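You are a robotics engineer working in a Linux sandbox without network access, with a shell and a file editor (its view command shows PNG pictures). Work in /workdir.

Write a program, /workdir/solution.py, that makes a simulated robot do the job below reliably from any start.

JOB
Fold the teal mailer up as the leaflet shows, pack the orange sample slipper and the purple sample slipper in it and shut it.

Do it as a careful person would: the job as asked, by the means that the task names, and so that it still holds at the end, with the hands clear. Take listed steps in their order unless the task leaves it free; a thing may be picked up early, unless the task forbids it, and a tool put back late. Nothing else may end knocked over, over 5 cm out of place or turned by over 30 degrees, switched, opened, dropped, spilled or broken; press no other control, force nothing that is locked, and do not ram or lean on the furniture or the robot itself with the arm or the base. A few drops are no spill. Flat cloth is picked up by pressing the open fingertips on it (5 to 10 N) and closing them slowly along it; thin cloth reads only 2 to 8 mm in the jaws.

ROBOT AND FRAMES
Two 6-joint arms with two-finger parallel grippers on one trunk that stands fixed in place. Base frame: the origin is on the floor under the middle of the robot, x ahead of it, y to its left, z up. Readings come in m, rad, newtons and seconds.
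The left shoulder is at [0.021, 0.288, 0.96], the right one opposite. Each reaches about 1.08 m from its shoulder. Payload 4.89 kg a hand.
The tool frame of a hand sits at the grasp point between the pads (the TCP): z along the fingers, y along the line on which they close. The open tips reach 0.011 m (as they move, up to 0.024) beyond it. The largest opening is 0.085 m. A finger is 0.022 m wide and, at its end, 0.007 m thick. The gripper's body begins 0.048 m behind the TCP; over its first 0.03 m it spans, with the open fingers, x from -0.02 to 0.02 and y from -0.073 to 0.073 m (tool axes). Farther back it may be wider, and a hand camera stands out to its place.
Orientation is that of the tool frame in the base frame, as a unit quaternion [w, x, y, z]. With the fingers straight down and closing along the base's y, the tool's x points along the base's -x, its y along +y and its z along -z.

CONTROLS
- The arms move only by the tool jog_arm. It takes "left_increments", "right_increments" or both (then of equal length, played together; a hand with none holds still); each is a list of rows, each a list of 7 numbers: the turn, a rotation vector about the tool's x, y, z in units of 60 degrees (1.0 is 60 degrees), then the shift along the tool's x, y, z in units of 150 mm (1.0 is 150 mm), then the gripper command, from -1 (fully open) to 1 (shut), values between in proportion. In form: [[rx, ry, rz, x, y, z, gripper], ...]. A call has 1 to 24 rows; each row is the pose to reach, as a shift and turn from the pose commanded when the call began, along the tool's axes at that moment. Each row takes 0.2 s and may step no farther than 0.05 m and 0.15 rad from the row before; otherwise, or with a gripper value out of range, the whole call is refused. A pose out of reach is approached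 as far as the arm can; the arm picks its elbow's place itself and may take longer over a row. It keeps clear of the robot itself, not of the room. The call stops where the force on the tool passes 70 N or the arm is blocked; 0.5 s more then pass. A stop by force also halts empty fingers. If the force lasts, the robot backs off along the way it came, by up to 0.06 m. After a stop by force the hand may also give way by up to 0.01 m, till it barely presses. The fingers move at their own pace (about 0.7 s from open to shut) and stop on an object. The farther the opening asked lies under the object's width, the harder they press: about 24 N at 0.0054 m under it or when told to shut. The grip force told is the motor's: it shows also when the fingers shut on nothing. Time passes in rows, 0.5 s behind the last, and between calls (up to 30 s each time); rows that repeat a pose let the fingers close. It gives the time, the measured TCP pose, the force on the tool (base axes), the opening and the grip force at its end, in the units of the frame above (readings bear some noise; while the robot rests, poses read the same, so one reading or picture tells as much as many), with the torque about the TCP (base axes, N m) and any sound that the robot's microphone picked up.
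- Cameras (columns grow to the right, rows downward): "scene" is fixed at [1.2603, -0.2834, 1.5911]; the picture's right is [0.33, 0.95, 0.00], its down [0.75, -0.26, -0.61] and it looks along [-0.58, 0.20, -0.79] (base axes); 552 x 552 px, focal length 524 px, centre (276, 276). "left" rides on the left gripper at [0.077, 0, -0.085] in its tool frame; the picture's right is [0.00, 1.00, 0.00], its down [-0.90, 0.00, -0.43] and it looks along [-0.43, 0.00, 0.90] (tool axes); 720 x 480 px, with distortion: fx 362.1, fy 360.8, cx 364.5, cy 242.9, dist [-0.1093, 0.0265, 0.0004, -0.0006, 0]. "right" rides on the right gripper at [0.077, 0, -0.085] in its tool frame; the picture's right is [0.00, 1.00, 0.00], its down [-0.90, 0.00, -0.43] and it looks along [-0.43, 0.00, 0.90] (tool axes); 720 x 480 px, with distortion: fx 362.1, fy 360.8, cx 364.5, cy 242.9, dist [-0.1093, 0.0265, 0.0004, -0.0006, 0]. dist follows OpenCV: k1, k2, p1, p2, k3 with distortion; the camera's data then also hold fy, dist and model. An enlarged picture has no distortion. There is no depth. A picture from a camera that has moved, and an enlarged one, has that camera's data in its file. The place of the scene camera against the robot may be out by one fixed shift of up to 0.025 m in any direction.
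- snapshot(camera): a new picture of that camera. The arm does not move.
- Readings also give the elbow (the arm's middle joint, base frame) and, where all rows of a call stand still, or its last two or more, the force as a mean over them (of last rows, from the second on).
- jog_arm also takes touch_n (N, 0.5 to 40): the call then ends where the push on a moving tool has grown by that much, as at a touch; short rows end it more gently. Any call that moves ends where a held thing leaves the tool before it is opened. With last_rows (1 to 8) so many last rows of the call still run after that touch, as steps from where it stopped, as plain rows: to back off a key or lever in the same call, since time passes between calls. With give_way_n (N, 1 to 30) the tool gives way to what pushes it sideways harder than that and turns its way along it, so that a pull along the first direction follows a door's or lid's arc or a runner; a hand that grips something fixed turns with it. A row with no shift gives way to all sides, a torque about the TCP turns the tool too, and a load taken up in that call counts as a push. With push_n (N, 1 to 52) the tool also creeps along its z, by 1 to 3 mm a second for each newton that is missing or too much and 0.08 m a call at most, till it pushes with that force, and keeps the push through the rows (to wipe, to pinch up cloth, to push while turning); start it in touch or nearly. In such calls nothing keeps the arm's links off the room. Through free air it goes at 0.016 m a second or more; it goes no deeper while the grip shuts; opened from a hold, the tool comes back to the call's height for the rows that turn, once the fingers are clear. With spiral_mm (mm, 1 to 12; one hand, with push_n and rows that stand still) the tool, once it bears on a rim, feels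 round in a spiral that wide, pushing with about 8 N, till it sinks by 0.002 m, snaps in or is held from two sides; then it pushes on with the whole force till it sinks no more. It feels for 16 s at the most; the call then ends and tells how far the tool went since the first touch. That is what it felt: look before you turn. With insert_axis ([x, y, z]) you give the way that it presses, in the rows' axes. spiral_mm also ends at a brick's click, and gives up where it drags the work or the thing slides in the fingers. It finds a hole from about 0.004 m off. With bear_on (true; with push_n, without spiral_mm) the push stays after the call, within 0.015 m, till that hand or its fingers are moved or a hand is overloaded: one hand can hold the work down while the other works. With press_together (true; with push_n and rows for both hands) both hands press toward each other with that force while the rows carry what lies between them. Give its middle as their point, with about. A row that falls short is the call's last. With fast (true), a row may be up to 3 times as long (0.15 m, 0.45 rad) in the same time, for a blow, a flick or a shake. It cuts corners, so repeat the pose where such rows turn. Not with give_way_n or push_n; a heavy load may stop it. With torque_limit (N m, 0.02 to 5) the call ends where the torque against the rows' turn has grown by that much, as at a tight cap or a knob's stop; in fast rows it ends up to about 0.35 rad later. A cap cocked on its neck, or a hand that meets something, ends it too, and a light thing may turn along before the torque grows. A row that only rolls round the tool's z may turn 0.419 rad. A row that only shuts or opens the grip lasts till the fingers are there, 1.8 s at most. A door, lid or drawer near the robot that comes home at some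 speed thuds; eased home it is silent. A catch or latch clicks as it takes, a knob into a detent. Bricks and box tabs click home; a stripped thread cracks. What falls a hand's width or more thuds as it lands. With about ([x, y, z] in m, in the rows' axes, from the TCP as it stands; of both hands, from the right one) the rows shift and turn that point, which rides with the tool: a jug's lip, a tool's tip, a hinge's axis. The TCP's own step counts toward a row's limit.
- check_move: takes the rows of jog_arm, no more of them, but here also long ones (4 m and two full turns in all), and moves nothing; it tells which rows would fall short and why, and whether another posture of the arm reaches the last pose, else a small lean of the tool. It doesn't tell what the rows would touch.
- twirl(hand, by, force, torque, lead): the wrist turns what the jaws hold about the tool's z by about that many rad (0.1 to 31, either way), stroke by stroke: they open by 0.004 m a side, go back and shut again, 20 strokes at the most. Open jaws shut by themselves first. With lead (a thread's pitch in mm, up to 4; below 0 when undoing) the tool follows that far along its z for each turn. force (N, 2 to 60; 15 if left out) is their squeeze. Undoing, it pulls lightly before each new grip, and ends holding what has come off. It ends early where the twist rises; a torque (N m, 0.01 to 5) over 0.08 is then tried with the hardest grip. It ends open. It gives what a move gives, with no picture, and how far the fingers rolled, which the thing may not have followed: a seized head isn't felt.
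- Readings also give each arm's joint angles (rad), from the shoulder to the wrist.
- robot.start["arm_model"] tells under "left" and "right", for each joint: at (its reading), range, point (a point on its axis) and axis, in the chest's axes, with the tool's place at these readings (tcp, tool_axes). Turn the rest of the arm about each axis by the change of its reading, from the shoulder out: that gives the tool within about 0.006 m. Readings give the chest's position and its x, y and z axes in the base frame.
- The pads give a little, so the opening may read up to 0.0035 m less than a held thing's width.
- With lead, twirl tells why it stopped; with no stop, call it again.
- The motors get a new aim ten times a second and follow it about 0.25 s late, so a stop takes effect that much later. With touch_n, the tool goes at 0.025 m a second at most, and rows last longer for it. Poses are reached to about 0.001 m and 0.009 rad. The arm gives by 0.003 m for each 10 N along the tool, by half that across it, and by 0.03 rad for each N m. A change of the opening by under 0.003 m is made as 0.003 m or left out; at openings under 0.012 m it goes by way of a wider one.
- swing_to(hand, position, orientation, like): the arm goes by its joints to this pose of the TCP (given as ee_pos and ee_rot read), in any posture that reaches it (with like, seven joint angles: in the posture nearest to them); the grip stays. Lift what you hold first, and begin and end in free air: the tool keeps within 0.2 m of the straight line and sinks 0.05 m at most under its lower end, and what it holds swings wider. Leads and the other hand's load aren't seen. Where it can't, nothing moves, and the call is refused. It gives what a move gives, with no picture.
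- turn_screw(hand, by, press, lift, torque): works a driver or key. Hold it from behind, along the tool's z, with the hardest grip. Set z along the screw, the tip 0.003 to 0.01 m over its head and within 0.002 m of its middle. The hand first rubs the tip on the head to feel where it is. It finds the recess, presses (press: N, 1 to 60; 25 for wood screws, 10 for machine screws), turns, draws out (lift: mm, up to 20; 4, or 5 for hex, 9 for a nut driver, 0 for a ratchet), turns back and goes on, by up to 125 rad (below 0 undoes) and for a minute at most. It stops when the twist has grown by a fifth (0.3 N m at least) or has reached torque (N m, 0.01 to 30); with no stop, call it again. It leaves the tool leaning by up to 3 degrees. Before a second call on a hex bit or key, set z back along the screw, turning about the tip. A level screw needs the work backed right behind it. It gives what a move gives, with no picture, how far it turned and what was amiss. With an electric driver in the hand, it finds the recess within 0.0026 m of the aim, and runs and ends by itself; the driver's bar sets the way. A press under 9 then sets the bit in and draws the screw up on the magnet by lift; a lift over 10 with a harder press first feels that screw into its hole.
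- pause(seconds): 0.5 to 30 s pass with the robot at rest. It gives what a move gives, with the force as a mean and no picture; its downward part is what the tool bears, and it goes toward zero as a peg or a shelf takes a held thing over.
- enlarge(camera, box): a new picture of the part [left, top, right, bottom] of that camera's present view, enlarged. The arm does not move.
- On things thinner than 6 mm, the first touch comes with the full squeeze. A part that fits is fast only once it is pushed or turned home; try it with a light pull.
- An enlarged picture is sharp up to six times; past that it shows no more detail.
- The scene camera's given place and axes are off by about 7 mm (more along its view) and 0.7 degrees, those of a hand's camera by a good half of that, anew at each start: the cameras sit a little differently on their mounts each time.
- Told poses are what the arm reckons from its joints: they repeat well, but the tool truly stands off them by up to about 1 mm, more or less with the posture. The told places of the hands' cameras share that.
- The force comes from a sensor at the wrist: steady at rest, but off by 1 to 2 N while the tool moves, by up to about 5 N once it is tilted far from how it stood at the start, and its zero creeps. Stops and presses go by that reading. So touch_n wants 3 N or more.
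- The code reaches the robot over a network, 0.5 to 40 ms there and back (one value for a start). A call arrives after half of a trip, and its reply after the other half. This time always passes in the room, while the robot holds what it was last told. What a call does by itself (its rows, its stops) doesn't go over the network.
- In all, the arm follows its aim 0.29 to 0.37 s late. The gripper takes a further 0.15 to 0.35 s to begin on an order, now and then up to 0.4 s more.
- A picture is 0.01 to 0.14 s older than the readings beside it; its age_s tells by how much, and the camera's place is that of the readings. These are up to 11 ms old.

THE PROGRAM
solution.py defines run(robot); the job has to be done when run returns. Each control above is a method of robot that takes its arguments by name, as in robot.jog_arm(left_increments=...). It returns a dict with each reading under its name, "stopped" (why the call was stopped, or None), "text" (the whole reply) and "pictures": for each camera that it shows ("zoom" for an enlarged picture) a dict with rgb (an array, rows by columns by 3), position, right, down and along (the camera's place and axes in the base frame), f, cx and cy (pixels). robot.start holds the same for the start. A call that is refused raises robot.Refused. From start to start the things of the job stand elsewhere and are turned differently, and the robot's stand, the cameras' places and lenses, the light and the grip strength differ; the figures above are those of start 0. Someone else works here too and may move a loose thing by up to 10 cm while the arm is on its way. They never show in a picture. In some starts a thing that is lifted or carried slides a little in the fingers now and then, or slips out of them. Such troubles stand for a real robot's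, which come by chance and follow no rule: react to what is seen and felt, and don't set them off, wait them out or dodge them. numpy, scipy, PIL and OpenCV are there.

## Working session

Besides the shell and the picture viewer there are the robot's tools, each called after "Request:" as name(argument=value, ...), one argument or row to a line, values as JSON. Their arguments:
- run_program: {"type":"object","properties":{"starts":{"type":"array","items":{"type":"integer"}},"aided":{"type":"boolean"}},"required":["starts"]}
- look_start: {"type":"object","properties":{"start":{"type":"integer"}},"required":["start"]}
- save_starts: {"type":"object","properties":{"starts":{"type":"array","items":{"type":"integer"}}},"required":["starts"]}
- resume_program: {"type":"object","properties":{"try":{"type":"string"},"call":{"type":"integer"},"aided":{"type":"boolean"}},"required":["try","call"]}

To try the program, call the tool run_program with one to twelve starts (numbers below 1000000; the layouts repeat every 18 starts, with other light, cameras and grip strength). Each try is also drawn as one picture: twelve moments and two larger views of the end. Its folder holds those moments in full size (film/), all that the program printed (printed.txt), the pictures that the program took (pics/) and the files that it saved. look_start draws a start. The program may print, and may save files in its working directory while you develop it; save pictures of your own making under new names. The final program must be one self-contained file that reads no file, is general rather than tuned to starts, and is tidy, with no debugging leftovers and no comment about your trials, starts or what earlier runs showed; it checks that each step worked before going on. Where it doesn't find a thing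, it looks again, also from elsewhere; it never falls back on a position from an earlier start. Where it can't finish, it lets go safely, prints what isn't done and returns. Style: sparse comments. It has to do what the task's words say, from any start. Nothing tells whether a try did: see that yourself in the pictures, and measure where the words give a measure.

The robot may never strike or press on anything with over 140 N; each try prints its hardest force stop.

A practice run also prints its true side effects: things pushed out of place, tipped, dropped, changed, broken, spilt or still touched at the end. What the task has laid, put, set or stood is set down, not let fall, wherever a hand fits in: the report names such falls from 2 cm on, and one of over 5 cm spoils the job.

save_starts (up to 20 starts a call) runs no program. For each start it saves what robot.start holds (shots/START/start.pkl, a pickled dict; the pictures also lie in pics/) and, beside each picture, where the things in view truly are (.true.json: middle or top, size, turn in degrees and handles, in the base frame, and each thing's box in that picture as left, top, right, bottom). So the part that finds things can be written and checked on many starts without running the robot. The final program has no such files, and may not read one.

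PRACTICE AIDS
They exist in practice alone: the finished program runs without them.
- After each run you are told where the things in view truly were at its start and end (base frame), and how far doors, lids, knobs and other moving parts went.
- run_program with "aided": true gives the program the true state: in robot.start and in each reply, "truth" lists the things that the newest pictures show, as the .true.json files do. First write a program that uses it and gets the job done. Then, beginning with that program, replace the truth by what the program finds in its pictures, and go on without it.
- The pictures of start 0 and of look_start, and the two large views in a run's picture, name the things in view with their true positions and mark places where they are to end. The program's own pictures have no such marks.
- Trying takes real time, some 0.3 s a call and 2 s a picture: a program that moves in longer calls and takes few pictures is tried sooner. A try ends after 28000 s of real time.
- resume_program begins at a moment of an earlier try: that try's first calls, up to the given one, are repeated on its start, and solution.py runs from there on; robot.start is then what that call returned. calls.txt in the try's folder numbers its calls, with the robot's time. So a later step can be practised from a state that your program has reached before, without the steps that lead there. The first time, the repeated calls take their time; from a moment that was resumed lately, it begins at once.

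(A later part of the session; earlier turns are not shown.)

Request:
run_program(
  starts=[22,43,37,44,46,47,32,31],
  aided=true,
)

```text
start 22: the program ran to its end; ended at 837 s after 482 calls; force stops 0; side effects: gift sample orange was dropped, not set down; gift sample purple was dropped, not set down; orange sample slipper was let fall 8 cm into its place; purple sample slipper was let fall 8 cm into its place; picture: runs/057_start22/film.png
truly, at the start (base frame, m): teal mailer middle [0.698, 0.018, 0.741], turned -5.0 degrees; orange sample slipper middle [0.366, -0.021, 0.761], turned -50.0 degrees; teal mailer inside top [0.698, 0.022, 0.743], turned -5.0 degrees; purple sample slipper middle [0.955, 0.184, 0.761], turned -9.0 degrees; mailer leaflet middle [0.656, 0.509, 0.873], turned 12.0 degrees; teal mailer left lid wing middle [0.6, 0.226, 0.741], turned to 0.0 degrees (shut 90.0, open 0.0); teal mailer left front ear middle [0.562, -0.071, 0.741], turned to -0.0 degrees (shut 90.0, open 0.0); teal mailer left back ear middle [0.578, 0.126, 0.741], turned to 0.0 degrees (shut 90.0, open 0.0); teal mailer tuck flap middle [0.721, 0.31, 0.741], turned to -0.0 degrees (shut 90.0, open 0.0); teal mailer lid middle [0.713, 0.215, 0.741], turned to -0.0 degrees (shut 90.0, open 0.0); teal mailer front wall middle [0.69, -0.082, 0.741], turned to 0.0 degrees (shut 90.0, open 0.0); teal mailer back wall middle [0.706, 0.117, 0.741], turned to -0.0 degrees (shut 90.0, open 0.0); teal mailer left outer wall middle [0.565, 0.028, 0.741], turned to 0.0 degrees (shut 90.0, open 0.0); teal mailer left wall top middle [0.529, 0.031, 0.741], turned to 0.0 degrees (shut 90.0, open 0.0); teal mailer left inner wall middle [0.494, 0.034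, 0.741], turned to 0.0 degrees (shut 90.0, open 0.0); teal mailer right front ear middle [0.817, -0.091, 0.741], turned to -0.0 degrees (shut 90.0, open 0.0)
truly, at the end (base frame, m): teal mailer middle [0.451, 0.002, 0.741], turned -89.0 degrees; orange sample slipper middle [0.414, 0.008, 0.764], turned -174.0 degrees; teal mailer right wall top middle [0.453, -0.096, 0.807], turned to 87.9 degrees (shut 90.0, open 0.0); teal mailer left wall top middle [0.449, 0.1, 0.807], turned to 86.0 degrees (shut 90.0, open 0.0); teal mailer right lid wing middle [0.451, -0.088, 0.788], turned to 89.6 degrees (shut 90.0, open 0.0); teal mailer left lid wing middle [0.447, 0.091, 0.788], turned to 89.9 degrees (shut 90.0, open 0.0); teal mailer lid middle [0.453, 0.002, 0.812], turned to 85.1 degrees (shut 90.0, open 0.0); teal mailer right outer wall middle [0.453, -0.099, 0.774], turned to 89.6 degrees (shut 90.0, open 0.0); teal mailer right inner wall middle [0.453, -0.092, 0.775], turned to 91.5 degrees (shut 90.0, open 0.0); teal mailer left outer wall middle [0.449, 0.103, 0.774], turned to 89.6 degrees (shut 90.0, open 0.0); teal mailer left inner wall middle [0.449, 0.096, 0.775], turned to 93.4 degrees (shut 90.0, open 0.0); teal mailer right back ear middle [0.49, -0.095, 0.773], turned to 89.6 degrees (shut 90.0, open 0.0); teal mailer tuck flap middle [0.387, 0.001, 0.788], turned to 94.0 degrees (shut 90.0, open 0.0); teal mailer front wall middle [0.383, 0.0, 0.774], turned to 89.4 degrees (shut 90.0, open 0.0); teal mailer back wall middle [0.519, 0.003, 0.774], turned to 90.2 degrees (shut 90.0, open 0.0)
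truly, parts that move: teal mailer left lid wing turns from 90 (shut) to 0 (open) degrees: 0 at the start, 0 to 171 on the way, 89.9 at the end; teal mailer left front ear turns from 90 (shut) to 0 (open) degrees: -0 at the start, -78.9 to 164.5 on the way, 89.6 at the end; teal mailer left back ear turns from 90 (shut) to 0 (open) degrees: 0 at the start, -77.6 to 170.7 on the way, 89.6 at the end; teal mailer tuck flap turns from 90 (shut) to 0 (open) degrees: -0 at the start, -0 to 107.7 on the way, 94 at the end; teal mailer lid turns from 90 (shut) to 0 (open) degrees: -0 at the start, -13.6 to 87.5 on the way, 85.1 at the end; teal mailer front wall turns from 90 (shut) to 0 (open) degrees: 0 at the start, 0 to 162 on the way, 89.4 at the end; teal mailer back wall turns from 90 (shut) to 0 (open) degrees: -0 at the start, -0 to 162.9 on the way, 90.2 at the end; teal mailer left outer wall turns from 90 (shut) to 0 (open) degrees: 0 at the start, -0.1 to 90.4 on the way, 89.6 at the end
packing the slippers: dropped on purpose
packing the slippers: dropped on purpose
packing the slippers: the orange slipper cannot be reached
packing the slippers: dropped on purpose
packing the slippers: the purple slipper cannot be reached
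done

start 43: the program ran to its end; ended at 875 s after 563 calls; force stops 0; side effects: none; picture: runs/057_start43/film.png
truly, at the start (base frame, m): teal mailer middle [0.805, 0.007, 0.741], turned 46.0 degrees; orange sample slipper middle [0.405, 0.052, 0.761], turned -176.0 degrees; teal mailer inside top [0.802, 0.01, 0.743], turned 46.0 degrees; purple sample slipper middle [1.013, -0.065, 0.761], turned -48.0 degrees; mailer leaflet middle [0.68, 0.409, 0.873], turned -8.0 degrees; teal mailer right lid wing middle [0.739, 0.228, 0.741], turned to 0.0 degrees (shut 90.0, open 0.0); teal mailer tuck flap middle [0.593, 0.21, 0.741], turned to -0.0 degrees (shut 90.0, open 0.0); teal mailer left inner wall middle [0.664, -0.141, 0.741], turned to 0.0 degrees (shut 90.0, open 0.0); teal mailer lid middle [0.662, 0.144, 0.741], turned to 0.0 degrees (shut 90.0, open 0.0); teal mailer right back ear middle [0.822, 0.168, 0.741], turned to 0.0 degrees (shut 90.0, open 0.0); teal mailer left wall top middle [0.688, -0.115, 0.741], turned to 0.0 degrees (shut 90.0, open 0.0); teal mailer left outer wall middle [0.713, -0.089, 0.741], turned to 0.0 degrees (shut 90.0, open 0.0); teal mailer back wall middle [0.733, 0.076, 0.741], turned to -0.0 degrees (shut 90.0, open 0.0); teal mailer left front ear middle [0.788, -0.153, 0.741], turned to -0.0 degrees (shut 90.0, open 0.0); teal mailer left back ear middle [0.646, -0.017, 0.741], turned to 0.0 degrees (shut 90.0, open 0.0); teal mailer left lid wing middle [0.582, 0.063, 0.741], turned to 0.0 degrees (shut 90.0, open 0.0)
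truly, at the end (base frame, m): teal mailer middle [0.415, -0.017, 0.741], turned -88.0 degrees; orange sample slipper middle [0.386, 0.02, 0.796], turned 174.0 degrees; teal mailer inside top [0.419, -0.016, 0.743], turned -88.0 degrees; purple sample slipper middle [1.013, -0.065, 0.761], turned -48.0 degrees; teal mailer tuck flap middle [0.484, -0.015, 0.967], turned to 1.1 degrees (shut 90.0, open 0.0); teal mailer left lid wing middle [0.48, 0.099, 0.874], turned to 0.2 degrees (shut 90.0, open 0.0); teal mailer right lid wing middle [0.486, -0.129, 0.874], turned to 0.9 degrees (shut 90.0, open 0.0); teal mailer left wall top middle [0.412, 0.081, 0.807], turned to 87.2 degrees (shut 90.0, open 0.0); teal mailer right wall top middle [0.418, -0.114, 0.807], turned to 87.7 degrees (shut 90.0, open 0.0); teal mailer lid middle [0.484, -0.015, 0.872], turned to 0.3 degrees (shut 90.0, open 0.0); teal mailer left outer wall middle [0.412, 0.084, 0.774], turned to 89.6 degrees (shut 90.0, open 0.0); teal mailer left inner wall middle [0.413, 0.077, 0.775], turned to 92.2 degrees (shut 90.0, open 0.0); teal mailer right outer wall middle [0.418, -0.118, 0.774], turned to 89.6 degrees (shut 90.0, open 0.0); teal mailer right inner wall middle [0.418, -0.11, 0.775], turned to 91.7 degrees (shut 90.0, open 0.0); teal mailer right back ear middle [0.455, -0.113, 0.773], turned to 89.6 degrees (shut 90.0, open 0.0); teal mailer front wall middle [0.347, -0.018, 0.774], turned to 89.4 degrees (shut 90.0, open 0.0)
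truly, parts that move: teal mailer right lid wing turns from 90 (shut) to 0 (open) degrees: 0 at the start, 0 to 11.3 on the way, 0.9 at the end; teal mailer tuck flap turns from 90 (shut) to 0 (open) degrees: -0 at the start, -0 to 1.7 on the way, 1.1 at the end; teal mailer left inner wall turns from 90 (shut) to 0 (open) degrees: 0 at the start, 0 to 105.6 on the way, 92.2 at the end; teal mailer lid turns from 90 (shut) to 0 (open) degrees: 0 at the start, -11.8 to 18 on the way, 0.3 at the end; teal mailer right back ear turns from 90 (shut) to 0 (open) degrees: 0 at the start, -71.9 to 164.1 on the way, 89.6 at the end; teal mailer left wall top turns from 90 (shut) to 0 (open) degrees: 0 at the start, 0 to 98.7 on the way, 87.2 at the end; teal mailer left outer wall turns from 90 (shut) to 0 (open) degrees: 0 at the start, -0.1 to 90.4 on the way, 89.6 at the end; teal mailer back wall turns from 90 (shut) to 0 (open) degrees: -0 at the start, -0 to 161.8 on the way, 89.4 at the end
folding the front wall: the slipper has been moved
packing the slippers: dropped on purpose
packing the slippers: the slipper is not in the fingers
packing the slippers: the slipper is not in the fingers
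packing the slippers: the slipper is not in the fingers
packing the slippers: the slipper is not in the fingers
packing the slippers: the slipper has been moved
packing the slippers: the slipper is not in the fingers
packing the slippers: the slipper is not in the fingers
packing the slippers: the slipper is not in the fingers
packing the slippers: the slipper is not in the fingers
packing the slippers: the slipper is not in the fingers
packing the slippers: the slipper is not in the fingers
packing the slippers: the slipper is not in the fingers
packing the slippers: the slipper has been moved
packing the slippers: the slipper has been moved
packing the slippers: the slipper is not in the fingers
['packing the slippers']

start 37: the program ran to its end; ended at 927 s after 569 calls; force stops 0; side effects: none; picture: runs/057_start37/film.png
truly, at the start (base frame, m): teal mailer middle [0.662, -0.501, 0.741], turned -53.0 degrees; orange sample slipper middle [0.421, -0.221, 0.761], turned 97.0 degrees; teal mailer inside top [0.666, -0.498, 0.743], turned -53.0 degrees; purple sample slipper middle [0.932, -0.678, 0.761], turned 154.0 degrees; teal mailer left front ear middle [0.506, -0.459, 0.741], turned to -0.0 degrees (shut 90.0, open 0.0); teal mailer front wall middle [0.583, -0.561, 0.741], turned to 0.0 degrees (shut 90.0, open 0.0); teal mailer left outer wall middle [0.582, -0.394, 0.741], turned to 0.0 degrees (shut 90.0, open 0.0); teal mailer left wall top middle [0.56, -0.366, 0.741], turned to 0.0 degrees (shut 90.0, open 0.0); teal mailer left inner wall middle [0.539, -0.338, 0.741], turned to 0.0 degrees (shut 90.0, open 0.0); teal mailer right front ear middle [0.661, -0.662, 0.741], turned to -0.0 degrees (shut 90.0, open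 0.0); mailer leaflet middle [0.909, -0.122, 0.873], turned -47.0 degrees
truly, at the end (base frame, m): teal mailer middle [0.49, -0.179, 0.741], turned -77.0 degrees; orange sample slipper middle [0.471, -0.206, 0.764], turned 14.0 degrees; teal mailer inside top [0.494, -0.178, 0.743], turned -77.0 degrees; purple sample slipper middle [0.932, -0.678, 0.761], turned 154.0 degrees; teal mailer tuck flap middle [0.557, -0.163, 0.967], turned to 1.1 degrees (shut 90.0, open 0.0); teal mailer left lid wing middle [0.531, -0.052, 0.874], turned to 0.7 degrees (shut 90.0, open 0.0); teal mailer right lid wing middle [0.583, -0.274, 0.874], turned to 1.0 degrees (shut 90.0, open 0.0); teal mailer lid middle [0.557, -0.163, 0.872], turned to 0.3 degrees (shut 90.0, open 0.0); teal mailer left wall top middle [0.468, -0.084, 0.807], turned to 83.3 degrees (shut 90.0, open 0.0); teal mailer right wall top middle [0.513, -0.274, 0.807], turned to 89.1 degrees (shut 90.0, open 0.0); teal mailer right front ear middle [0.477, -0.282, 0.772], turned to 89.6 degrees (shut 90.0, open 0.0); teal mailer left outer wall middle [0.467, -0.081, 0.774], turned to 89.6 degrees (shut 90.0, open 0.0); teal mailer left inner wall middle [0.469, -0.087, 0.775], turned to 96.1 degrees (shut 90.0, open 0.0); teal mailer left front ear middle [0.432, -0.092, 0.772], turned to 89.6 degrees (shut 90.0, open 0.0); teal mailer right outer wall middle [0.514, -0.277, 0.774], turned to 89.6 degrees (shut 90.0, open 0.0); teal mailer right inner wall middle [0.512, -0.27, 0.775], turned to 90.3 degrees (shut 90.0, open 0.0)
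truly, parts that move: teal mailer left front ear turns from 90 (shut) to 0 (open) degrees: -0 at the start, -78.9 to 167.4 on the way, 89.6 at the end; teal mailer front wall turns from 90 (shut) to 0 (open) degrees: 0 at the start, 0 to 162 on the way, 90.6 at the end; teal mailer left outer wall turns from 90 (shut) to 0 (open) degrees: 0 at the start, 0 to 90.4 on the way, 89.6 at the end; teal mailer left wall top turns from 90 (shut) to 0 (open) degrees: 0 at the start, 0 to 98.2 on the way, 83.3 at the end; teal mailer left inner wall turns from 90 (shut) to 0 (open) degrees: 0 at the start, -0.2 to 110.9 on the way, 96.1 at the end; teal mailer right front ear turns from 90 (shut) to 0 (open) degrees: -0 at the start, -78.9 to 167.1 on the way, 89.6 at the end; teal mailer left back ear turns from 90 (shut) to 0 (open) degrees: 0 at the start, -70.5 to 169.2 on the way, 89.6 at the end; teal mailer left lid wing turns from 90 (shut) to 0 (open) degrees: 0 at the start, 0 to 0.7 on the way, 0.7 at the end
packing the slippers: dropped on purpose
packing the slippers: the slipper has been moved
packing the slippers: the slipper is not in the fingers
packing the slippers: the slipper has been moved
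packing the slippers: the slipper is not in the fingers
packing the slippers: the slipper is not in the fingers
packing the slippers: the slipper is not in the fingers
packing the slippers: the slipper is not in the fingers
packing the slippers: the slipper has been moved
packing the slippers: the slipper is not in the fingers
packing the slippers: the slipper has been moved
packing the slippers: the slipper is not in the fingers
packing the slippers: the slipper is not in the fingers
packing the slippers: the slipper is not in the fingers
packing the slippers: the slipper is not in the fingers
['packing the slippers']

start 44: the program ran to its end; ended at 925 s after 513 calls; force stops 0; side effects: gift sample orange was dropped, not set down; gift sample purple was dropped, not set down; orange sample slipper was let fall 8 cm into its place; purple sample slipper was let fall 5 cm into its place; picture: runs/057_start44/film.png
truly, at the start (base frame, m): teal mailer middle [0.709, -0.325, 0.741], turned -44.0 degrees; orange sample slipper middle [0.427, -0.06, 0.761], turned 153.0 degrees; teal mailer inside top [0.712, -0.322, 0.743], turned -44.0 degrees; purple sample slipper middle [0.908, -0.556, 0.761], turned -43.0 degrees; teal mailer left front ear middle [0.548, -0.308, 0.741], turned to -0.0 degrees (shut 90.0, open 0.0); teal mailer front wall middle [0.64, -0.397, 0.741], turned to 0.0 degrees (shut 90.0, open 0.0); teal mailer left inner wall middle [0.561, -0.184, 0.741], turned to 0.0 degrees (shut 90.0, open 0.0); teal mailer left wall top middle [0.586, -0.208, 0.741], turned to 0.0 degrees (shut 90.0, open 0.0); teal mailer left back ear middle [0.684, -0.165, 0.741], turned to 0.0 degrees (shut 90.0, open 0.0); teal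 mailer left outer wall middle [0.612, -0.233, 0.741], turned to 0.0 degrees (shut 90.0, open 0.0); teal mailer right front ear middle [0.733, -0.484, 0.741], turned to -0.0 degrees (shut 90.0, open 0.0); teal mailer left lid wing middle [0.764, -0.101, 0.741], turned to 0.0 degrees (shut 90.0, open 0.0); teal mailer back wall middle [0.778, -0.252, 0.741], turned to -0.0 degrees (shut 90.0, open 0.0)
truly, at the end (base frame, m): teal mailer middle [0.485, -0.047, 0.741], turned -87.0 degrees; orange sample slipper middle [0.452, -0.071, 0.763], turned -173.0 degrees; teal mailer left wall top middle [0.48, 0.051, 0.807], turned to 84.7 degrees (shut 90.0, open 0.0); teal mailer right wall top middle [0.49, -0.145, 0.807], turned to 87.8 degrees (shut 90.0, open 0.0); teal mailer left lid wing middle [0.478, 0.043, 0.786], turned to 89.0 degrees (shut 90.0, open 0.0); teal mailer right lid wing middle [0.488, -0.137, 0.786], turned to 89.2 degrees (shut 90.0, open 0.0); teal mailer lid middle [0.486, -0.047, 0.81], turned to 86.5 degrees (shut 90.0, open 0.0); teal mailer left outer wall middle [0.479, 0.054, 0.774], turned to 89.6 degrees (shut 90.0, open 0.0); teal mailer left inner wall middle [0.48, 0.047, 0.775], turned to 94.6 degrees (shut 90.0, open 0.0); teal mailer right outer wall middle [0.49, -0.148, 0.774], turned to 89.6 degrees (shut 90.0, open 0.0); teal mailer tuck flap middle [0.42, -0.05, 0.785], turned to 92.8 degrees (shut 90.0, open 0.0); teal mailer front wall middle [0.417, -0.051, 0.774], turned to 89.3 degrees (shut 90.0, open 0.0); teal mailer back wall middle [0.552, -0.044, 0.774], turned to 90.3 degrees (shut 90.0, open 0.0)
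truly, parts that move: teal mailer left front ear turns from 90 (shut) to 0 (open) degrees: -0 at the start, -78.9 to 165.9 on the way, 89.6 at the end; teal mailer front wall turns from 90 (shut) to 0 (open) degrees: 0 at the start, 0 to 162.1 on the way, 89.3 at the end; teal mailer left inner wall turns from 90 (shut) to 0 (open) degrees: 0 at the start, 0 to 108 on the way, 94.6 at the end; teal mailer left wall top turns from 90 (shut) to 0 (open) degrees: 0 at the start, 0 to 98.5 on the way, 84.7 at the end; teal mailer left back ear turns from 90 (shut) to 0 (open) degrees: 0 at the start, -75.3 to 170.2 on the way, 89.6 at the end; teal mailer left outer wall turns from 90 (shut) to 0 (open) degrees: 0 at the start, 0 to 90.4 on the way, 89.6 at the end; teal mailer right front ear turns from 90 (shut) to 0 (open) degrees: -0 at the start, -78.9 to 170.4 on the way, 89.6 at the end; teal mailer left lid wing turns from 90 (shut) to 0 (open) degrees: 0 at the start, 0 to 169.5 on the way, 89 at the end
packing the slippers: a move was stopped (stopped in row 9 (right hand): the held thing left the tool; the commanded pose is now the measured one)
packing the slippers: dropped on purpose
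packing the slippers: the orange slipper cannot be reached
packing the slippers: dropped on purpose
done

start 46: the program ran to its end; ended at 840 s after 459 calls; force stops 0; side effects: gift sample orange was dropped, not set down; gift sample purple was dropped, not set down; orange sample slipper was let fall 6 cm into its place; purple sample slipper was let fall 8 cm into its place; picture: runs/057_start46/film.png
truly, at the start (base frame, m): teal mailer middle [0.674, -0.111, 0.741], turned -89.0 degrees; orange sample slipper middle [0.34, 0.062, 0.761], turned 6.0 degrees; teal mailer inside top [0.678, -0.111, 0.743], turned -89.0 degrees; purple sample slipper middle [0.9, -0.351, 0.761], turned -177.0 degrees; teal mailer right front ear middle [0.578, -0.241, 0.741], turned to -0.0 degrees (shut 90.0, open 0.0); teal mailer right inner wall middle [0.679, -0.316, 0.741], turned to 0.0 degrees (shut 90.0, open 0.0); teal mailer right wall top middle [0.678, -0.281, 0.741], turned to 0.0 degrees (shut 90.0, open 0.0); teal mailer left front ear middle [0.573, 0.014, 0.741], turned to -0.0 degrees (shut 90.0, open 0.0); teal mailer left inner wall middle [0.67, 0.093, 0.741], turned to 0.0 degrees (shut 90.0, open 0.0); teal mailer right outer wall middle [0.677, -0.245, 0.741], turned to 0.0 degrees (shut 90.0, open 0.0); teal mailer left wall top middle [0.671, 0.058, 0.741], turned to 0.0 degrees (shut 90.0, open 0.0); teal mailer left outer wall middle [0.672, 0.022, 0.741], turned to 0.0 degrees (shut 90.0, open 0.0); teal mailer front wall middle [0.575, -0.114, 0.741], turned to 0.0 degrees (shut 90.0, open 0.0); teal mailer left back ear middle [0.77, 0.018, 0.741], turned to 0.0 degrees (shut 90.0, open 0.0); teal mailer right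 back ear middle [0.776, -0.237, 0.741], turned to 0.0 degrees (shut 90.0, open 0.0); teal mailer back wall middle [0.775, -0.109, 0.741], turned to -0.0 degrees (shut 90.0, open 0.0)
truly, at the end (base frame, m): teal mailer middle [0.503, 0.021, 0.741], turned -89.0 degrees; teal mailer left wall top middle [0.501, 0.119, 0.807], turned to 84.9 degrees (shut 90.0, open 0.0); teal mailer right wall top middle [0.505, -0.076, 0.807], turned to 88.4 degrees (shut 90.0, open 0.0); teal mailer right front ear middle [0.467, -0.077, 0.773], turned to 89.6 degrees (shut 90.0, open 0.0); teal mailer left lid wing middle [0.501, 0.111, 0.78], turned to 89.1 degrees (shut 90.0, open 0.0); teal mailer right lid wing middle [0.505, -0.068, 0.78], turned to 89.1 degrees (shut 90.0, open 0.0); teal mailer left outer wall middle [0.501, 0.122, 0.774], turned to 89.6 degrees (shut 90.0, open 0.0); teal mailer left inner wall middle [0.501, 0.115, 0.775], turned to 94.5 degrees (shut 90.0, open 0.0); teal mailer right outer wall middle [0.505, -0.08, 0.774], turned to 89.6 degrees (shut 90.0, open 0.0); teal mailer right inner wall middle [0.505, -0.073, 0.775], turned to 91.0 degrees (shut 90.0, open 0.0); teal mailer lid middle [0.504, 0.021, 0.804], turned to 91.2 degrees (shut 90.0, open 0.0); teal mailer front wall middle [0.435, 0.02, 0.774], turned to 89.3 degrees (shut 90.0, open 0.0); teal mailer tuck flap middle [0.438, 0.02, 0.773], turned to 88.4 degrees (shut 90.0, open 0.0); teal mailer back wall middle [0.57, 0.023, 0.774], turned to 90.8 degrees (shut 90.0, open 0.0)
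truly, parts that move: teal mailer right front ear turns from 90 (shut) to 0 (open) degrees: -0 at the start, -78.9 to 168.6 on the way, 89.6 at the end; teal mailer right inner wall turns from 90 (shut) to 0 (open) degrees: 0 at the start, 0 to 109.2 on the way, 91 at the end; teal mailer right wall top turns from 90 (shut) to 0 (open) degrees: 0 at the start, 0 to 99.3 on the way, 88.4 at the end; teal mailer left front ear turns from 90 (shut) to 0 (open) degrees: -0 at the start, -78.9 to 165.9 on the way, 89.6 at the end; teal mailer left inner wall turns from 90 (shut) to 0 (open) degrees: 0 at the start, 0 to 110.7 on the way, 94.5 at the end; teal mailer right outer wall turns from 90 (shut) to 0 (open) degrees: 0 at the start, 0 to 90.4 on the way, 89.6 at the end; teal mailer left wall top turns from 90 (shut) to 0 (open) degrees: 0 at the start, 0 to 99.4 on the way, 84.9 at the end; teal mailer left outer wall turns from 90 (shut) to 0 (open) degrees: 0 at the start, 0 to 90.4 on the way, 89.6 at the end
packing the slippers: dropped on purpose
packing the slippers: the orange slipper cannot be reached
packing the slippers: dropped on purpose
packing the slippers: the purple slipper cannot be reached
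done

start 47: the program ran to its end; ended at 355 s after 239 calls; force stops 0; side effects: none; picture: runs/057_start47/film.png
truly, at the start (base frame, m): teal mailer middle [0.716, -0.053, 0.741], turned 5.0 degrees; orange sample slipper middle [0.396, 0.114, 0.761], turned -58.0 degrees; teal mailer inside top [0.716, -0.05, 0.743], turned 5.0 degrees; purple sample slipper middle [0.952, 0.162, 0.761], turned -20.0 degrees; mailer leaflet middle [0.709, 0.435, 0.873], turned 4.0 degrees; teal mailer left front ear middle [0.598, -0.163, 0.741], turned to -0.0 degrees (shut 90.0, open 0.0); teal mailer front wall middle [0.725, -0.153, 0.741], turned to 0.0 degrees (shut 90.0, open 0.0); teal mailer tuck flap middle [0.691, 0.239, 0.741], turned to -0.0 degrees (shut 90.0, open 0.0); teal mailer left outer wall middle [0.583, -0.065, 0.741], turned to 0.0 degrees (shut 90.0, open 0.0); teal mailer left wall top middle [0.548, -0.068, 0.741], turned to 0.0 degrees (shut 90.0, open 0.0); teal mailer left lid wing middle [0.585, 0.136, 0.741], turned to 0.0 degrees (shut 90.0, open 0.0); teal mailer left inner wall middle [0.513, -0.071, 0.741], turned to 0.0 degrees (shut 90.0, open 0.0); teal mailer lid middle [0.699, 0.144, 0.741], turned to -0.0 degrees (shut 90.0, open 0.0); teal mailer right front ear middle [0.852, -0.141, 0.741], turned to -0.0 degrees (shut 90.0, open 0.0); teal mailer left back ear middle [0.58, 0.034, 0.741], turned to 0.0 degrees (shut 90.0, open 0.0)
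truly, at the end (base frame, m): teal mailer middle [0.49, -0.037, 0.742], turned -100.0 degrees; orange sample slipper middle [0.32, 0.134, 0.761], turned -1.0 degrees; teal mailer inside top [0.494, -0.038, 0.743], turned -100.0 degrees; purple sample slipper middle [0.952, 0.162, 0.761], turned -20.0 degrees; teal mailer left front ear middle [0.425, 0.097, 0.773], turned to -41.4 degrees (shut 90.0, open 0.0); teal mailer right front ear middle [0.382, -0.14, 0.773], turned to -41.4 degrees (shut 90.0, open 0.0); teal mailer front wall middle [0.423, -0.025, 0.774], turned to 89.8 degrees (shut 90.0, open 0.0); teal mailer right wall top middle [0.46, -0.204, 0.742], turned to -0.0 degrees (shut 90.0, open 0.0); teal mailer right inner wall middle [0.454, -0.239, 0.742], turned to -0.0 degrees (shut 90.0, open 0.0); teal mailer right outer wall middle [0.466, -0.169, 0.742], turned to 0.1 degrees (shut 90.0, open 0.0); teal mailer left outer wall middle [0.514, 0.094, 0.742], turned to 0.0 degrees (shut 90.0, open 0.0); teal mailer left wall top middle [0.52, 0.129, 0.742], turned to -0.0 degrees (shut 90.0, open 0.0); teal mailer left inner wall middle [0.526, 0.164, 0.742], turned to -0.0 degrees (shut 90.0, open 0.0); teal mailer right lid wing middle [0.648, -0.182, 0.806], turned to 1.3 degrees (shut 90.0, open 0.0); teal mailer right back ear middle [0.562, -0.18, 0.752], turned to 0.2 degrees (shut 90.0, open 0.0); teal mailer left back ear middle [0.608, 0.071, 0.752], turned to 0.1 degrees (shut 90.0, open 0.0)
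truly, parts that move: teal mailer left front ear turns from 90 (shut) to 0 (open) degrees: -0 at the start, -78.9 to -0 on the way, -41.4 at the end; teal mailer front wall turns from 90 (shut) to 0 (open) degrees: 0 at the start, 0 to 162 on the way, 89.8 at the end; teal mailer tuck flap turns from 90 (shut) to 0 (open) degrees: -0 at the start, -0 to -0 on the way, -0 at the end; teal mailer left outer wall turns from 90 (shut) to 0 (open) degrees: 0 at the start, 0 to 0.1 on the way, 0 at the end; teal mailer left wall top turns from 90 (shut) to 0 (open) degrees: 0 at the start, 0 to 0 on the way, -0 at the end; teal mailer left lid wing turns from 90 (shut) to 0 (open) degrees: 0 at the start, 0 to 0 on the way, 0 at the end; teal mailer left inner wall turns from 90 (shut) to 0 (open) degrees: 0 at the start, 0 to 0 on the way, -0 at the end; teal mailer lid turns from 90 (shut) to 0 (open) degrees: -0 at the start, -0 to 40.8 on the way, 18 at the end
lifting the back wall: the card's edge is not where it was seen
lifting the back wall: the card's edge is not where it was seen
lifting the back wall: the card's edge is not where it was seen
lifting the back wall: the card's edge is not where it was seen
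['lifting the back wall']

start 32: the program ran to its end; ended at 797 s after 436 calls; force stops 0; side effects: gift sample orange was dropped, not set down; gift sample purple was dropped, not set down; orange sample slipper was let fall 8 cm into its place; purple sample slipper was let fall 7 cm into its place; picture: runs/057_start32/film.png
truly, at the start (base frame, m): teal mailer middle [0.732, 0.121, 0.741], turned 14.0 degrees; orange sample slipper middle [0.388, 0.255, 0.761], turned 83.0 degrees; teal mailer inside top [0.731, 0.125, 0.743], turned 14.0 degrees; purple sample slipper middle [1.028, 0.281, 0.761], turned -6.0 degrees; teal mailer left front ear middle [0.632, -0.006, 0.741], turned to -0.0 degrees (shut 90.0, open 0.0); teal mailer tuck flap middle [0.662, 0.405, 0.741], turned to -0.0 degrees (shut 90.0, open 0.0); teal mailer left inner wall middle [0.534, 0.071, 0.741], turned to 0.0 degrees (shut 90.0, open 0.0); teal mailer left wall top middle [0.568, 0.08, 0.741], turned to 0.0 degrees (shut 90.0, open 0.0); teal mailer left outer wall middle [0.603, 0.089, 0.741], turned to 0.0 degrees (shut 90.0, open 0.0); teal mailer lid middle [0.685, 0.313, 0.741], turned to -0.0 degrees (shut 90.0, open 0.0); teal mailer left lid wing middle [0.574, 0.287, 0.741], turned to 0.0 degrees (shut 90.0, open 0.0); mailer leaflet middle [0.715, 0.627, 0.873], turned 3.0 degrees; teal mailer front wall middle [0.756, 0.024, 0.741], turned to 0.0 degrees (shut 90.0, open 0.0); teal mailer right lid wing middle [0.795, 0.342, 0.741], turned to 0.0 degrees (shut 90.0, open 0.0); teal mailer left back ear middle [0.585, 0.186, 0.741], turned to 0.0 degrees (shut 90.0, open 0.0); teal mailer back wall middle [0.708, 0.218, 0.741], turned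 to -0.0 degrees (shut 90.0, open 0.0)
truly, at the end (base frame, m): teal mailer middle [0.468, 0.087, 0.741], turned -90.0 degrees; teal mailer right wall top middle [0.468, -0.01, 0.807], turned to 86.1 degrees (shut 90.0, open 0.0); teal mailer left wall top middle [0.468, 0.185, 0.807], turned to 84.2 degrees (shut 90.0, open 0.0); teal mailer right lid wing middle [0.468, -0.002, 0.78], turned to 90.4 degrees (shut 90.0, open 0.0); teal mailer right outer wall middle [0.468, -0.014, 0.774], turned to 89.6 degrees (shut 90.0, open 0.0); teal mailer left lid wing middle [0.467, 0.177, 0.78], turned to 89.4 degrees (shut 90.0, open 0.0); teal mailer right inner wall middle [0.468, -0.007, 0.775], turned to 93.2 degrees (shut 90.0, open 0.0); teal mailer left outer wall middle [0.468, 0.188, 0.774], turned to 89.6 degrees (shut 90.0, open 0.0); teal mailer left inner wall middle [0.468, 0.181, 0.775], turned to 95.1 degrees (shut 90.0, open 0.0); teal mailer lid middle [0.468, 0.087, 0.804], turned to 91.1 degrees (shut 90.0, open 0.0); teal mailer right back ear middle [0.504, -0.01, 0.772], turned to 89.6 degrees (shut 90.0, open 0.0); teal mailer front wall middle [0.4, 0.087, 0.774], turned to 89.3 degrees (shut 90.0, open 0.0); teal mailer tuck flap middle [0.403, 0.087, 0.773], turned to 88.5 degrees (shut 90.0, open 0.0); teal mailer back wall middle [0.535, 0.087, 0.774], turned to 90.9 degrees (shut 90.0, open 0.0)
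truly, parts that move: teal mailer left front ear turns from 90 (shut) to 0 (open) degrees: -0 at the start, -78.9 to 169.8 on the way, 89.6 at the end; teal mailer tuck flap turns from 90 (shut) to 0 (open) degrees: -0 at the start, -0 to 108.5 on the way, 88.5 at the end; teal mailer left inner wall turns from 90 (shut) to 0 (open) degrees: 0 at the start, 0 to 111.5 on the way, 95.1 at the end; teal mailer left wall top turns from 90 (shut) to 0 (open) degrees: 0 at the start, 0 to 99.6 on the way, 84.2 at the end; teal mailer left outer wall turns from 90 (shut) to 0 (open) degrees: 0 at the start, -0.1 to 90.4 on the way, 89.6 at the end; teal mailer lid turns from 90 (shut) to 0 (open) degrees: -0 at the start, -10.6 to 91.1 on the way, 91.1 at the end; teal mailer left lid wing turns from 90 (shut) to 0 (open) degrees: 0 at the start, 0 to 169.7 on the way, 89.4 at the end; teal mailer front wall turns from 90 (shut) to 0 (open) degrees: 0 at the start, 0 to 162.1 on the way, 89.3 at the end
packing the slippers: dropped on purpose
packing the slippers: the orange slipper cannot be reached
packing the slippers: dropped on purpose
packing the slippers: the purple slipper cannot be reached
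done

start 31: the program ran to its end; ended at 963 s after 579 calls; force stops 0; side effects: gift sample orange was dropped, not set down; orange sample slipper was let fall 7 cm into its place; picture: runs/057_start31/film.png
truly, at the start (base frame, m): teal mailer middle [0.779, 0.025, 0.741], turned 13.0 degrees; orange sample slipper middle [0.4, -0.007, 0.761], turned -103.0 degrees; teal mailer inside top [0.778, 0.029, 0.743], turned 13.0 degrees; purple sample slipper middle [1.065, 0.185, 0.761], turned 26.0 degrees; teal mailer left lid wing middle [0.624, 0.195, 0.741], turned to 0.0 degrees (shut 90.0, open 0.0); teal mailer tuck flap middle [0.715, 0.311, 0.741], turned to -0.0 degrees (shut 90.0, open 0.0); teal mailer lid middle [0.736, 0.219, 0.741], turned to -0.0 degrees (shut 90.0, open 0.0); teal mailer left back ear middle [0.633, 0.093, 0.741], turned to 0.0 degrees (shut 90.0, open 0.0); teal mailer left front ear middle [0.676, -0.099, 0.741], turned to -0.0 degrees (shut 90.0, open 0.0); teal mailer left inner wall middle [0.58, -0.02, 0.741], turned to 0.0 degrees (shut 90.0, open 0.0); mailer leaflet middle [0.713, 0.483, 0.873], turned -1.0 degrees; teal mailer left wall top middle [0.614, -0.012, 0.741], turned to 0.0 degrees (shut 90.0, open 0.0); teal mailer back wall middle [0.757, 0.123, 0.741], turned to -0.0 degrees (shut 90.0, open 0.0); teal mailer left outer wall middle [0.649, -0.004, 0.741], turned to 0.0 degrees (shut 90.0, open 0.0); teal mailer right lid wing middle [0.847, 0.245, 0.741], turned to 0.0 degrees (shut 90.0, open 0.0); teal mailer right back ear middle [0.882, 0.15, 0.741], turned to 0.0 degrees (shut 90.0, open 0.0)
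truly, at the end (base frame, m): teal mailer middle [0.52, 0.003, 0.741], turned -89.0 degrees; orange sample slipper middle [0.482, 0.017, 0.769], turned 89.0 degrees; teal mailer inside top [0.524, 0.003, 0.743], turned -89.0 degrees; purple sample slipper middle [1.065, 0.185, 0.761], turned 26.0 degrees; teal mailer tuck flap middle [0.586, 0.004, 0.967], turned to 1.0 degrees (shut 90.0, open 0.0); teal mailer left lid wing middle [0.586, 0.118, 0.874], turned to 0.1 degrees (shut 90.0, open 0.0); teal mailer right lid wing middle [0.588, -0.11, 0.874], turned to 0.8 degrees (shut 90.0, open 0.0); teal mailer left wall top middle [0.519, 0.101, 0.807], turned to 87.1 degrees (shut 90.0, open 0.0); teal mailer right wall top middle [0.521, -0.095, 0.807], turned to 86.8 degrees (shut 90.0, open 0.0); teal mailer lid middle [0.588, 0.004, 0.872], turned to 1.1 degrees (shut 90.0, open 0.0); teal mailer left outer wall middle [0.519, 0.104, 0.774], turned to 89.6 degrees (shut 90.0, open 0.0); teal mailer left inner wall middle [0.519, 0.097, 0.775], turned to 92.3 degrees (shut 90.0, open 0.0); teal mailer right outer wall middle [0.521, -0.098, 0.774], turned to 89.6 degrees (shut 90.0, open 0.0); teal mailer right inner wall middle [0.52, -0.091, 0.775], turned to 92.6 degrees (shut 90.0, open 0.0); teal mailer right back ear middle [0.558, -0.094, 0.773], turned to 89.6 degrees (shut 90.0, open 0.0); teal mailer front wall middle [0.452, 0.003, 0.774], turned to 89.4 degrees (shut 90.0, open 0.0)
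truly, parts that move: teal mailer left lid wing turns from 90 (shut) to 0 (open) degrees: 0 at the start, 0 to 0.1 on the way, 0.1 at the end; teal mailer tuck flap turns from 90 (shut) to 0 (open) degrees: -0 at the start, -0 to 1.7 on the way, 1 at the end; teal mailer lid turns from 90 (shut) to 0 (open) degrees: -0 at the start, -13.2 to 41.7 on the way, 1.1 at the end; teal mailer left back ear turns from 90 (shut) to 0 (open) degrees: 0 at the start, -75.3 to 169.2 on the way, 89.6 at the end; teal mailer left front ear turns from 90 (shut) to 0 (open) degrees: -0 at the start, -78.9 to 166.3 on the way, 89.6 at the end; teal mailer left inner wall turns from 90 (shut) to 0 (open) degrees: 0 at the start, 0 to 107.7 on the way, 92.3 at the end; teal mailer left wall top turns from 90 (shut) to 0 (open) degrees: 0 at the start, 0 to 99.3 on the way, 87.1 at the end; teal mailer back wall turns from 90 (shut) to 0 (open) degrees: -0 at the start, -0 to 162.6 on the way, 89.3 at the end
packing the slippers: dropped on purpose
packing the slippers: dropped on purpose
packing the slippers: the slipper has been moved
packing the slippers: the slipper has been moved
packing the slippers: the slipper has been moved
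packing the slippers: the slipper has been moved
packing the slippers: the slipper has been moved
packing the slippers: the slipper has been moved
packing the slippers: the slipper has been moved
packing the slippers: the slipper has been moved
packing the slippers: the slipper has been moved
packing the slippers: the slipper has been moved
packing the slippers: the slipper has been moved
packing the slippers: the slipper has been moved
packing the slippers: the slipper has been moved
packing the slippers: the slipper has been moved
['packing the slippers']
```

```bash
cd /workdir
for s in 22 43 37 44 46 32 31; do echo == $s; grep -E '^DROP|TRUE|^take [op]' runs/057_start$s/log.txt | sed -n '/^DROP/,$p' | sed 's/array//; s/  */ /g; s/\.\([], ]\)/\1/g' | awk '!seen[$0]++' | cut -c1-110 | head -9; done
```

```text
== 22
DROP orange at [ -6.4 -88.4]
 TRUE orange [ 9 -99 21] -10 tilt 0 seen (([ 8, -98, 21]), -11)
take orange left [ 31 0 20.1 8 -20 270 64 ]
DROP orange at [-16 -26]
 TRUE orange [ -6 -40 24] 5 tilt 0 seen (([ -5, -37, 21]), 2)
 TRUE orange [ -6 -40 24] 5 tilt 0 seen (([ -7, -39, 21]), 5)
take purple left [31 0 20.1 8 20 90 64 ]
DROP purple at [ -7.4 -26 ]
 TRUE orange [ -6 -40 24] 5 tilt 0 seen (([ -7, -39, 21]), 6)
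== 43
DROP orange at [-83.1 -26 ]
 TRUE orange [-72 -30 71] 1 tilt 58 seen (([-58, -36, 89]), 171)
take orange left [31 0 20.1 8 20 90 64 ]
 TRUE orange [-54 -30 62] -2 tilt 39 seen (([-60, -31, 56]), -9)
take orange left [ 31 0 20.1 8 -20 270 64 ]
 TRUE orange [-54 -30 62] -2 tilt 39 seen (([-54, -31, 56]), -11)
 TRUE orange [-53 -30 62] -2 tilt 39 seen (([-53, -30, 56]), -11)
 TRUE orange [-53 -31 62] -2 tilt 39 seen (([-36, -33, 56]), 173)
 TRUE orange [-48 -30 60] -3 tilt 36 seen (([-48, -31, 56]), -10)
== 37
DROP orange at [127.9 -26 ]
 TRUE orange [ 31 -29 54] -178 tilt 30 seen (([ 32, -27, 56]), -174)
take orange left [31 0 20.1 8 20 90 64 ]
 TRUE orange [ 31 -29 54] -178 tilt 30 seen (([ 32, -28, 56]), 6)
take orange right [ 31 0 20.1 8 -20 270 64 ]
 TRUE orange [ 22 -28 23] -179 tilt 0 seen (([ 5, -29, 56]), -3)
 TRUE orange [ 22 -29 23] -179 tilt 0 seen (([ 12, -30, 56]), 177)
 TRUE orange [ 22 -29 23] -179 tilt 0 seen (([ 10, -31, 56]), 178)
 TRUE orange [ 22 -29 23] -179 tilt 0 seen (([ 11, -31, 56]), 178)
== 44
DROP orange at [ 30.9 -26 ]
 TRUE orange [ 23 -33 23] 3 tilt 0 seen (([ 22, -34, 21]), 4)
 TRUE orange [ 23 -33 23] 3 tilt 0 seen (([ 23, -34, 21]), 4)
take purple right [31 0 20.1 8 20 90 64 ]
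DROP purple at [16 32]
 TRUE orange [ 23 -33 23] 3 tilt 0 seen (([ 24, -35, 21]), 4)
 TRUE purple [10 17 23] -177 tilt 0 seen (([15, 20, 21]), -174)
take purple left [31 0 20.1 8 20 90 64 ]
 TRUE orange [ 22 -34 23] 4 tilt 0 seen (([ 23, -34, 21]), 4)
== 46
DROP orange at [ -9.6 -67.6]
 TRUE orange [ -4 -47 29] -92 tilt 90 seen (([ 12, -31, 21]), 3)
 TRUE orange [ -4 -47 29] -92 tilt 90 seen (([ 10, -32, 21]), 3)
take purple right [31 0 17 8 0 90 64]
 TRUE orange [ -4 -47 29] -92 tilt 90 seen (([ 7, -32, 21]), 1)
take purple left [31 0 20.8 8 25 90 64 ]
DROP purple at [16 32]
 TRUE orange [ -4 -47 29] -90 tilt 90 seen (([ 6, -32, 21]), 2)
 TRUE purple [ 9 28 24] 177 tilt 0 seen (([10, 30, 21]), 178)
== 32
DROP orange at [-16 32]
 TRUE orange [-6 12 24] 0 tilt 0 seen (([-9, 13, 21]), 0)
 TRUE orange [-7 11 24] 0 tilt 0 seen (([-9, 12, 21]), 0)
take purple left [31 0 19.3 8 15 90 64 ]
DROP purple at [ 12 -26]
 TRUE orange [-6 16 24] -1 tilt 0 seen (([-10, 18, 21]), -3)
 TRUE purple [ -4 -39 28] 176 tilt 11 seen (([ -3, -34, 21]), -6)
 TRUE orange [-7 16 24] -1 tilt 0 seen (([-10, 18, 21]), -3)
 TRUE purple [ -4 -39 28] 176 tilt 11 seen (([ 0, -34, 21]), -6)
== 31
DROP orange at [ -6.4 -88.4]
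 TRUE orange [ 11 -122 21] 13 tilt 0 seen (([ 11, -122, 21]), 13)
take orange left [ 31 0 20.1 8 -20 270 64 ]
DROP orange at [-12.8 -46.8]
 TRUE orange [-14 -38 29] -92 tilt 90 seen (([ -7, -37, 56]), 2)
 TRUE orange [-14 -38 29] -92 tilt 90 seen (([ -6, -37, 56]), 1)
 TRUE orange [-14 -38 29] -92 tilt 90 seen (([ -4, -37, 56]), 2)
 TRUE orange [-14 -38 29] -92 tilt 90 seen (([ -6, -37, 56]), 2)
 TRUE orange [-14 -38 29] -92 tilt 90 seen (([ -5, -38, 56]), 2)
```

```bash
cd /workdir && n=$(grep -m1 'STEP lifting' runs/057_start47/log.txt | awk '{print $NF}'); dev/l.sh 57 47 $n $((n+62)) | cut -c1-170
```

```text
LOOK7 (496,-41,740.4,-100) err [-0.2 0.5] -0.0 sup 0.96/793 F:90 Lid:3/-0 lfe:-42 lO:-3/0 lI:3/-0 rfe:-41 rT:4/0
STEP lifting the back wall at call 92
confirm8 sup 0.91/427 apart 2.0 true 1.1
#97 nudge L[24.1 0.1 4.2] f[-2.4 -3.6 17.8] w0 F=90 lfe=-41 rfe=-41
#98 nudge L[24.1 0.2 4] f[-4 -2.8 35.3] w0
#99 nudge L[24 0.1 4.2] f[0.7 -0.3 31.7] w0
#101 bite (l f[1 -0 32]) R[122.3 264.8 -1.1] f[0 0.3 0.1] w16
#102 bite (l f[0 0 32]) R[121.7 261.4 -1.8] f[0.7 0.6 0] w16
#103 bite (l f[0 -0 32]) R[120.6 260.7 -1] f[0.6 0.3 0.3] w16
#104 bite (l f[1 -0 32]) R[120.9 259.5 -1.6] f[2.3 1.9 0.1] w16
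#105 bite (l f[0 -1 32]) R[120.9 259.5 -1] f[2 5.1 -0.4] w16
#106 lift_edge (l f[1 -0 32]) R[122 257.6 4] f[0.2 2.8 -0.5] w16 B=2
#107 lift_edge (l f[0 -1 33]) R[121.9 256.3 16.9] f[1.6 4.4 -0.7] w16 B=4 Lid=3 rW=3
#108 lift_edge (l f[0 -1 32]) R[121.8 254 28.6] f[-0 5.5 -1] w16 B=6 Lid=6
#109 lift_edge (l f[0 -1 32]) R[122.3 251.5 40.3] f[1.2 4.7 -1] w16 B=9 Lid=8 rW=6
#110 lift_edge (l f[0 -0 32]) R[122 246.6 55.1] f[1.3 5.7 -0.4] w17 B=12 Lid=10
#111 lift_edge (l f[0 -0 32]) R[122.3 240.3 69.1] f[1 5.3 -0.7] w17 B=14 Lid=14 rW=8
#112 lift_edge (l f[0 -0 32]) R[122.6 231.1 84.3] f[0.1 5.7 0.4] w17 B=17 Lid=19
#113 lift_edge (l f[0 -0 32]) R[122.4 218.3 101.3] f[2.4 4.8 0.5] w16 B=19 Lid=25
#114 lift_edge (l f[0 -0 32]) R[122.5 201.6 117.6] f[1.7 2.4 -0.8] w16 B=24 Lid=30 rW=10
#115 lift_edge (l f[0 -0 32]) R[122.3 180 133.1] f[1.2 2.7 -0.5] w16 B=29 Lid=35 rW=12
#116 lift_edge (l f[0 -1 32]) R[122.3 153.5 146.7] f[0.6 1.8 -0.8] w16 B=37 Lid=38
#117 lift_edge (l f[0 -0 32]) R[122.3 126 155.3] f[1.8 2.1 -0.6] w16 B=46 Lid=41
#118 lift_edge (l f[0 -0 32]) R[122.3 97.6 158.8] f[1.3 1.7 1.3] w16 B=57 rW=10
#119 lift_back (l f[0 -1 32]) R[122.1 234.1 72.3] f[0.8 0 -0.4] w16 B=21 Lid=18
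#120 nudge (l f[0 -1 33]) R[129.9 257.6 72.8] f[1 0.5 -0.2] w16
#121 let_go L[22.9 0.1 16.5] f[-0.1 0.9 -0.7] w0
LOOK9 (496,-41,740.4,-100) err [-0.5 0.1] -0.1 sup 0.95/795 F:90 B:20 Lid:19 lfe:-41 lI:3/-0 rfe:-41 rT:3/-0 rW:6/1 p[-3 2 1]3
STEP lifting the back wall at call 126
confirm10 sup 0.92/442 apart 3.1 true 1.2
#131 nudge L[24 -0 4.2] f[-2.5 -2.4 18] w0
#132 nudge L[24.1 0 4.1] f[-4.3 -2.6 33.8] w0
#133 nudge L[24 -0 4.2] f[0.5 -0.2 32.1] w0
#135 bite (l f[1 0 32]) R[124.3 232.1 91.1] f[0.4 0.1 0.2] w16
#136 bite (l f[1 0 32]) R[123.5 228.8 90.9] f[0.6 -0.1 -0.3] w16
#137 bite (l f[1 0 32]) R[122.6 228.1 91.2] f[1.5 1.3 -0.4] w16
#138 bite (l f[0 0 32]) R[122.8 227.4 91.7] f[1.6 2.4 1.1] w16
#139 bite (l f[0 -0 32]) R[122.3 226.9 91.5] f[1.9 2 0.7] w16 Lid=20
#140 bite (l f[0 -0 32]) R[122 225.7 91.5] f[1.7 3.1 1.2] w16 rW=2
#141 bite (l f[1 -0 32]) R[121.9 224.5 91.5] f[1.6 3 1.3] w16
#142 bite (l f[0 0 32]) R[121.4 223.9 91.5] f[2 2.5 0.6] w16 Lid=22
#143 bite (l f[0 -0 32]) R[121 222.6 91.6] f[1.7 2.3 0.7] w16
#144 bite (l f[1 0 32]) R[120.3 222 91] f[2 2.3 0.5] w16
#145 bite (l f[1 -0 32]) R[119.8 220.1 91.2] f[0.9 2 0.8] w16
#146 bite (l f[0 -0 33]) R[119.5 219.6 91.9] f[1.4 2 -0.1] w16 B=23
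TROUBLE lifting the back wall Trouble("the card's edge is not where it was seen") fold lift_back lift_edge bite
#147 come_free (l f[1 0 32]) R[119.6 219.6 91.1] f[0.7 1.1 0] w38 Lid=24
#148 come_free (l f[0 0 32]) R[126.1 217.1 119.1] f[0.1 -0.1 -0.8] w38 B=20 Lid=18
#149 come_free L[22.9 -5.4 32.6] f[-0.2 1.2 -0.8] w0 | BOX [-0.5 -1.7 1.6] -0.3
LOOK11 (494,-40,740.4,-100) err [-0.5 0.4] -0.1 sup 0.96/794 F:90 B:18 Lid:21/18 lfe:-41 lI:4/-0 rfe:-41 rT:3/-0 rI:3/-0 rW:6/1
STEP lifting the back wall at call 154
```

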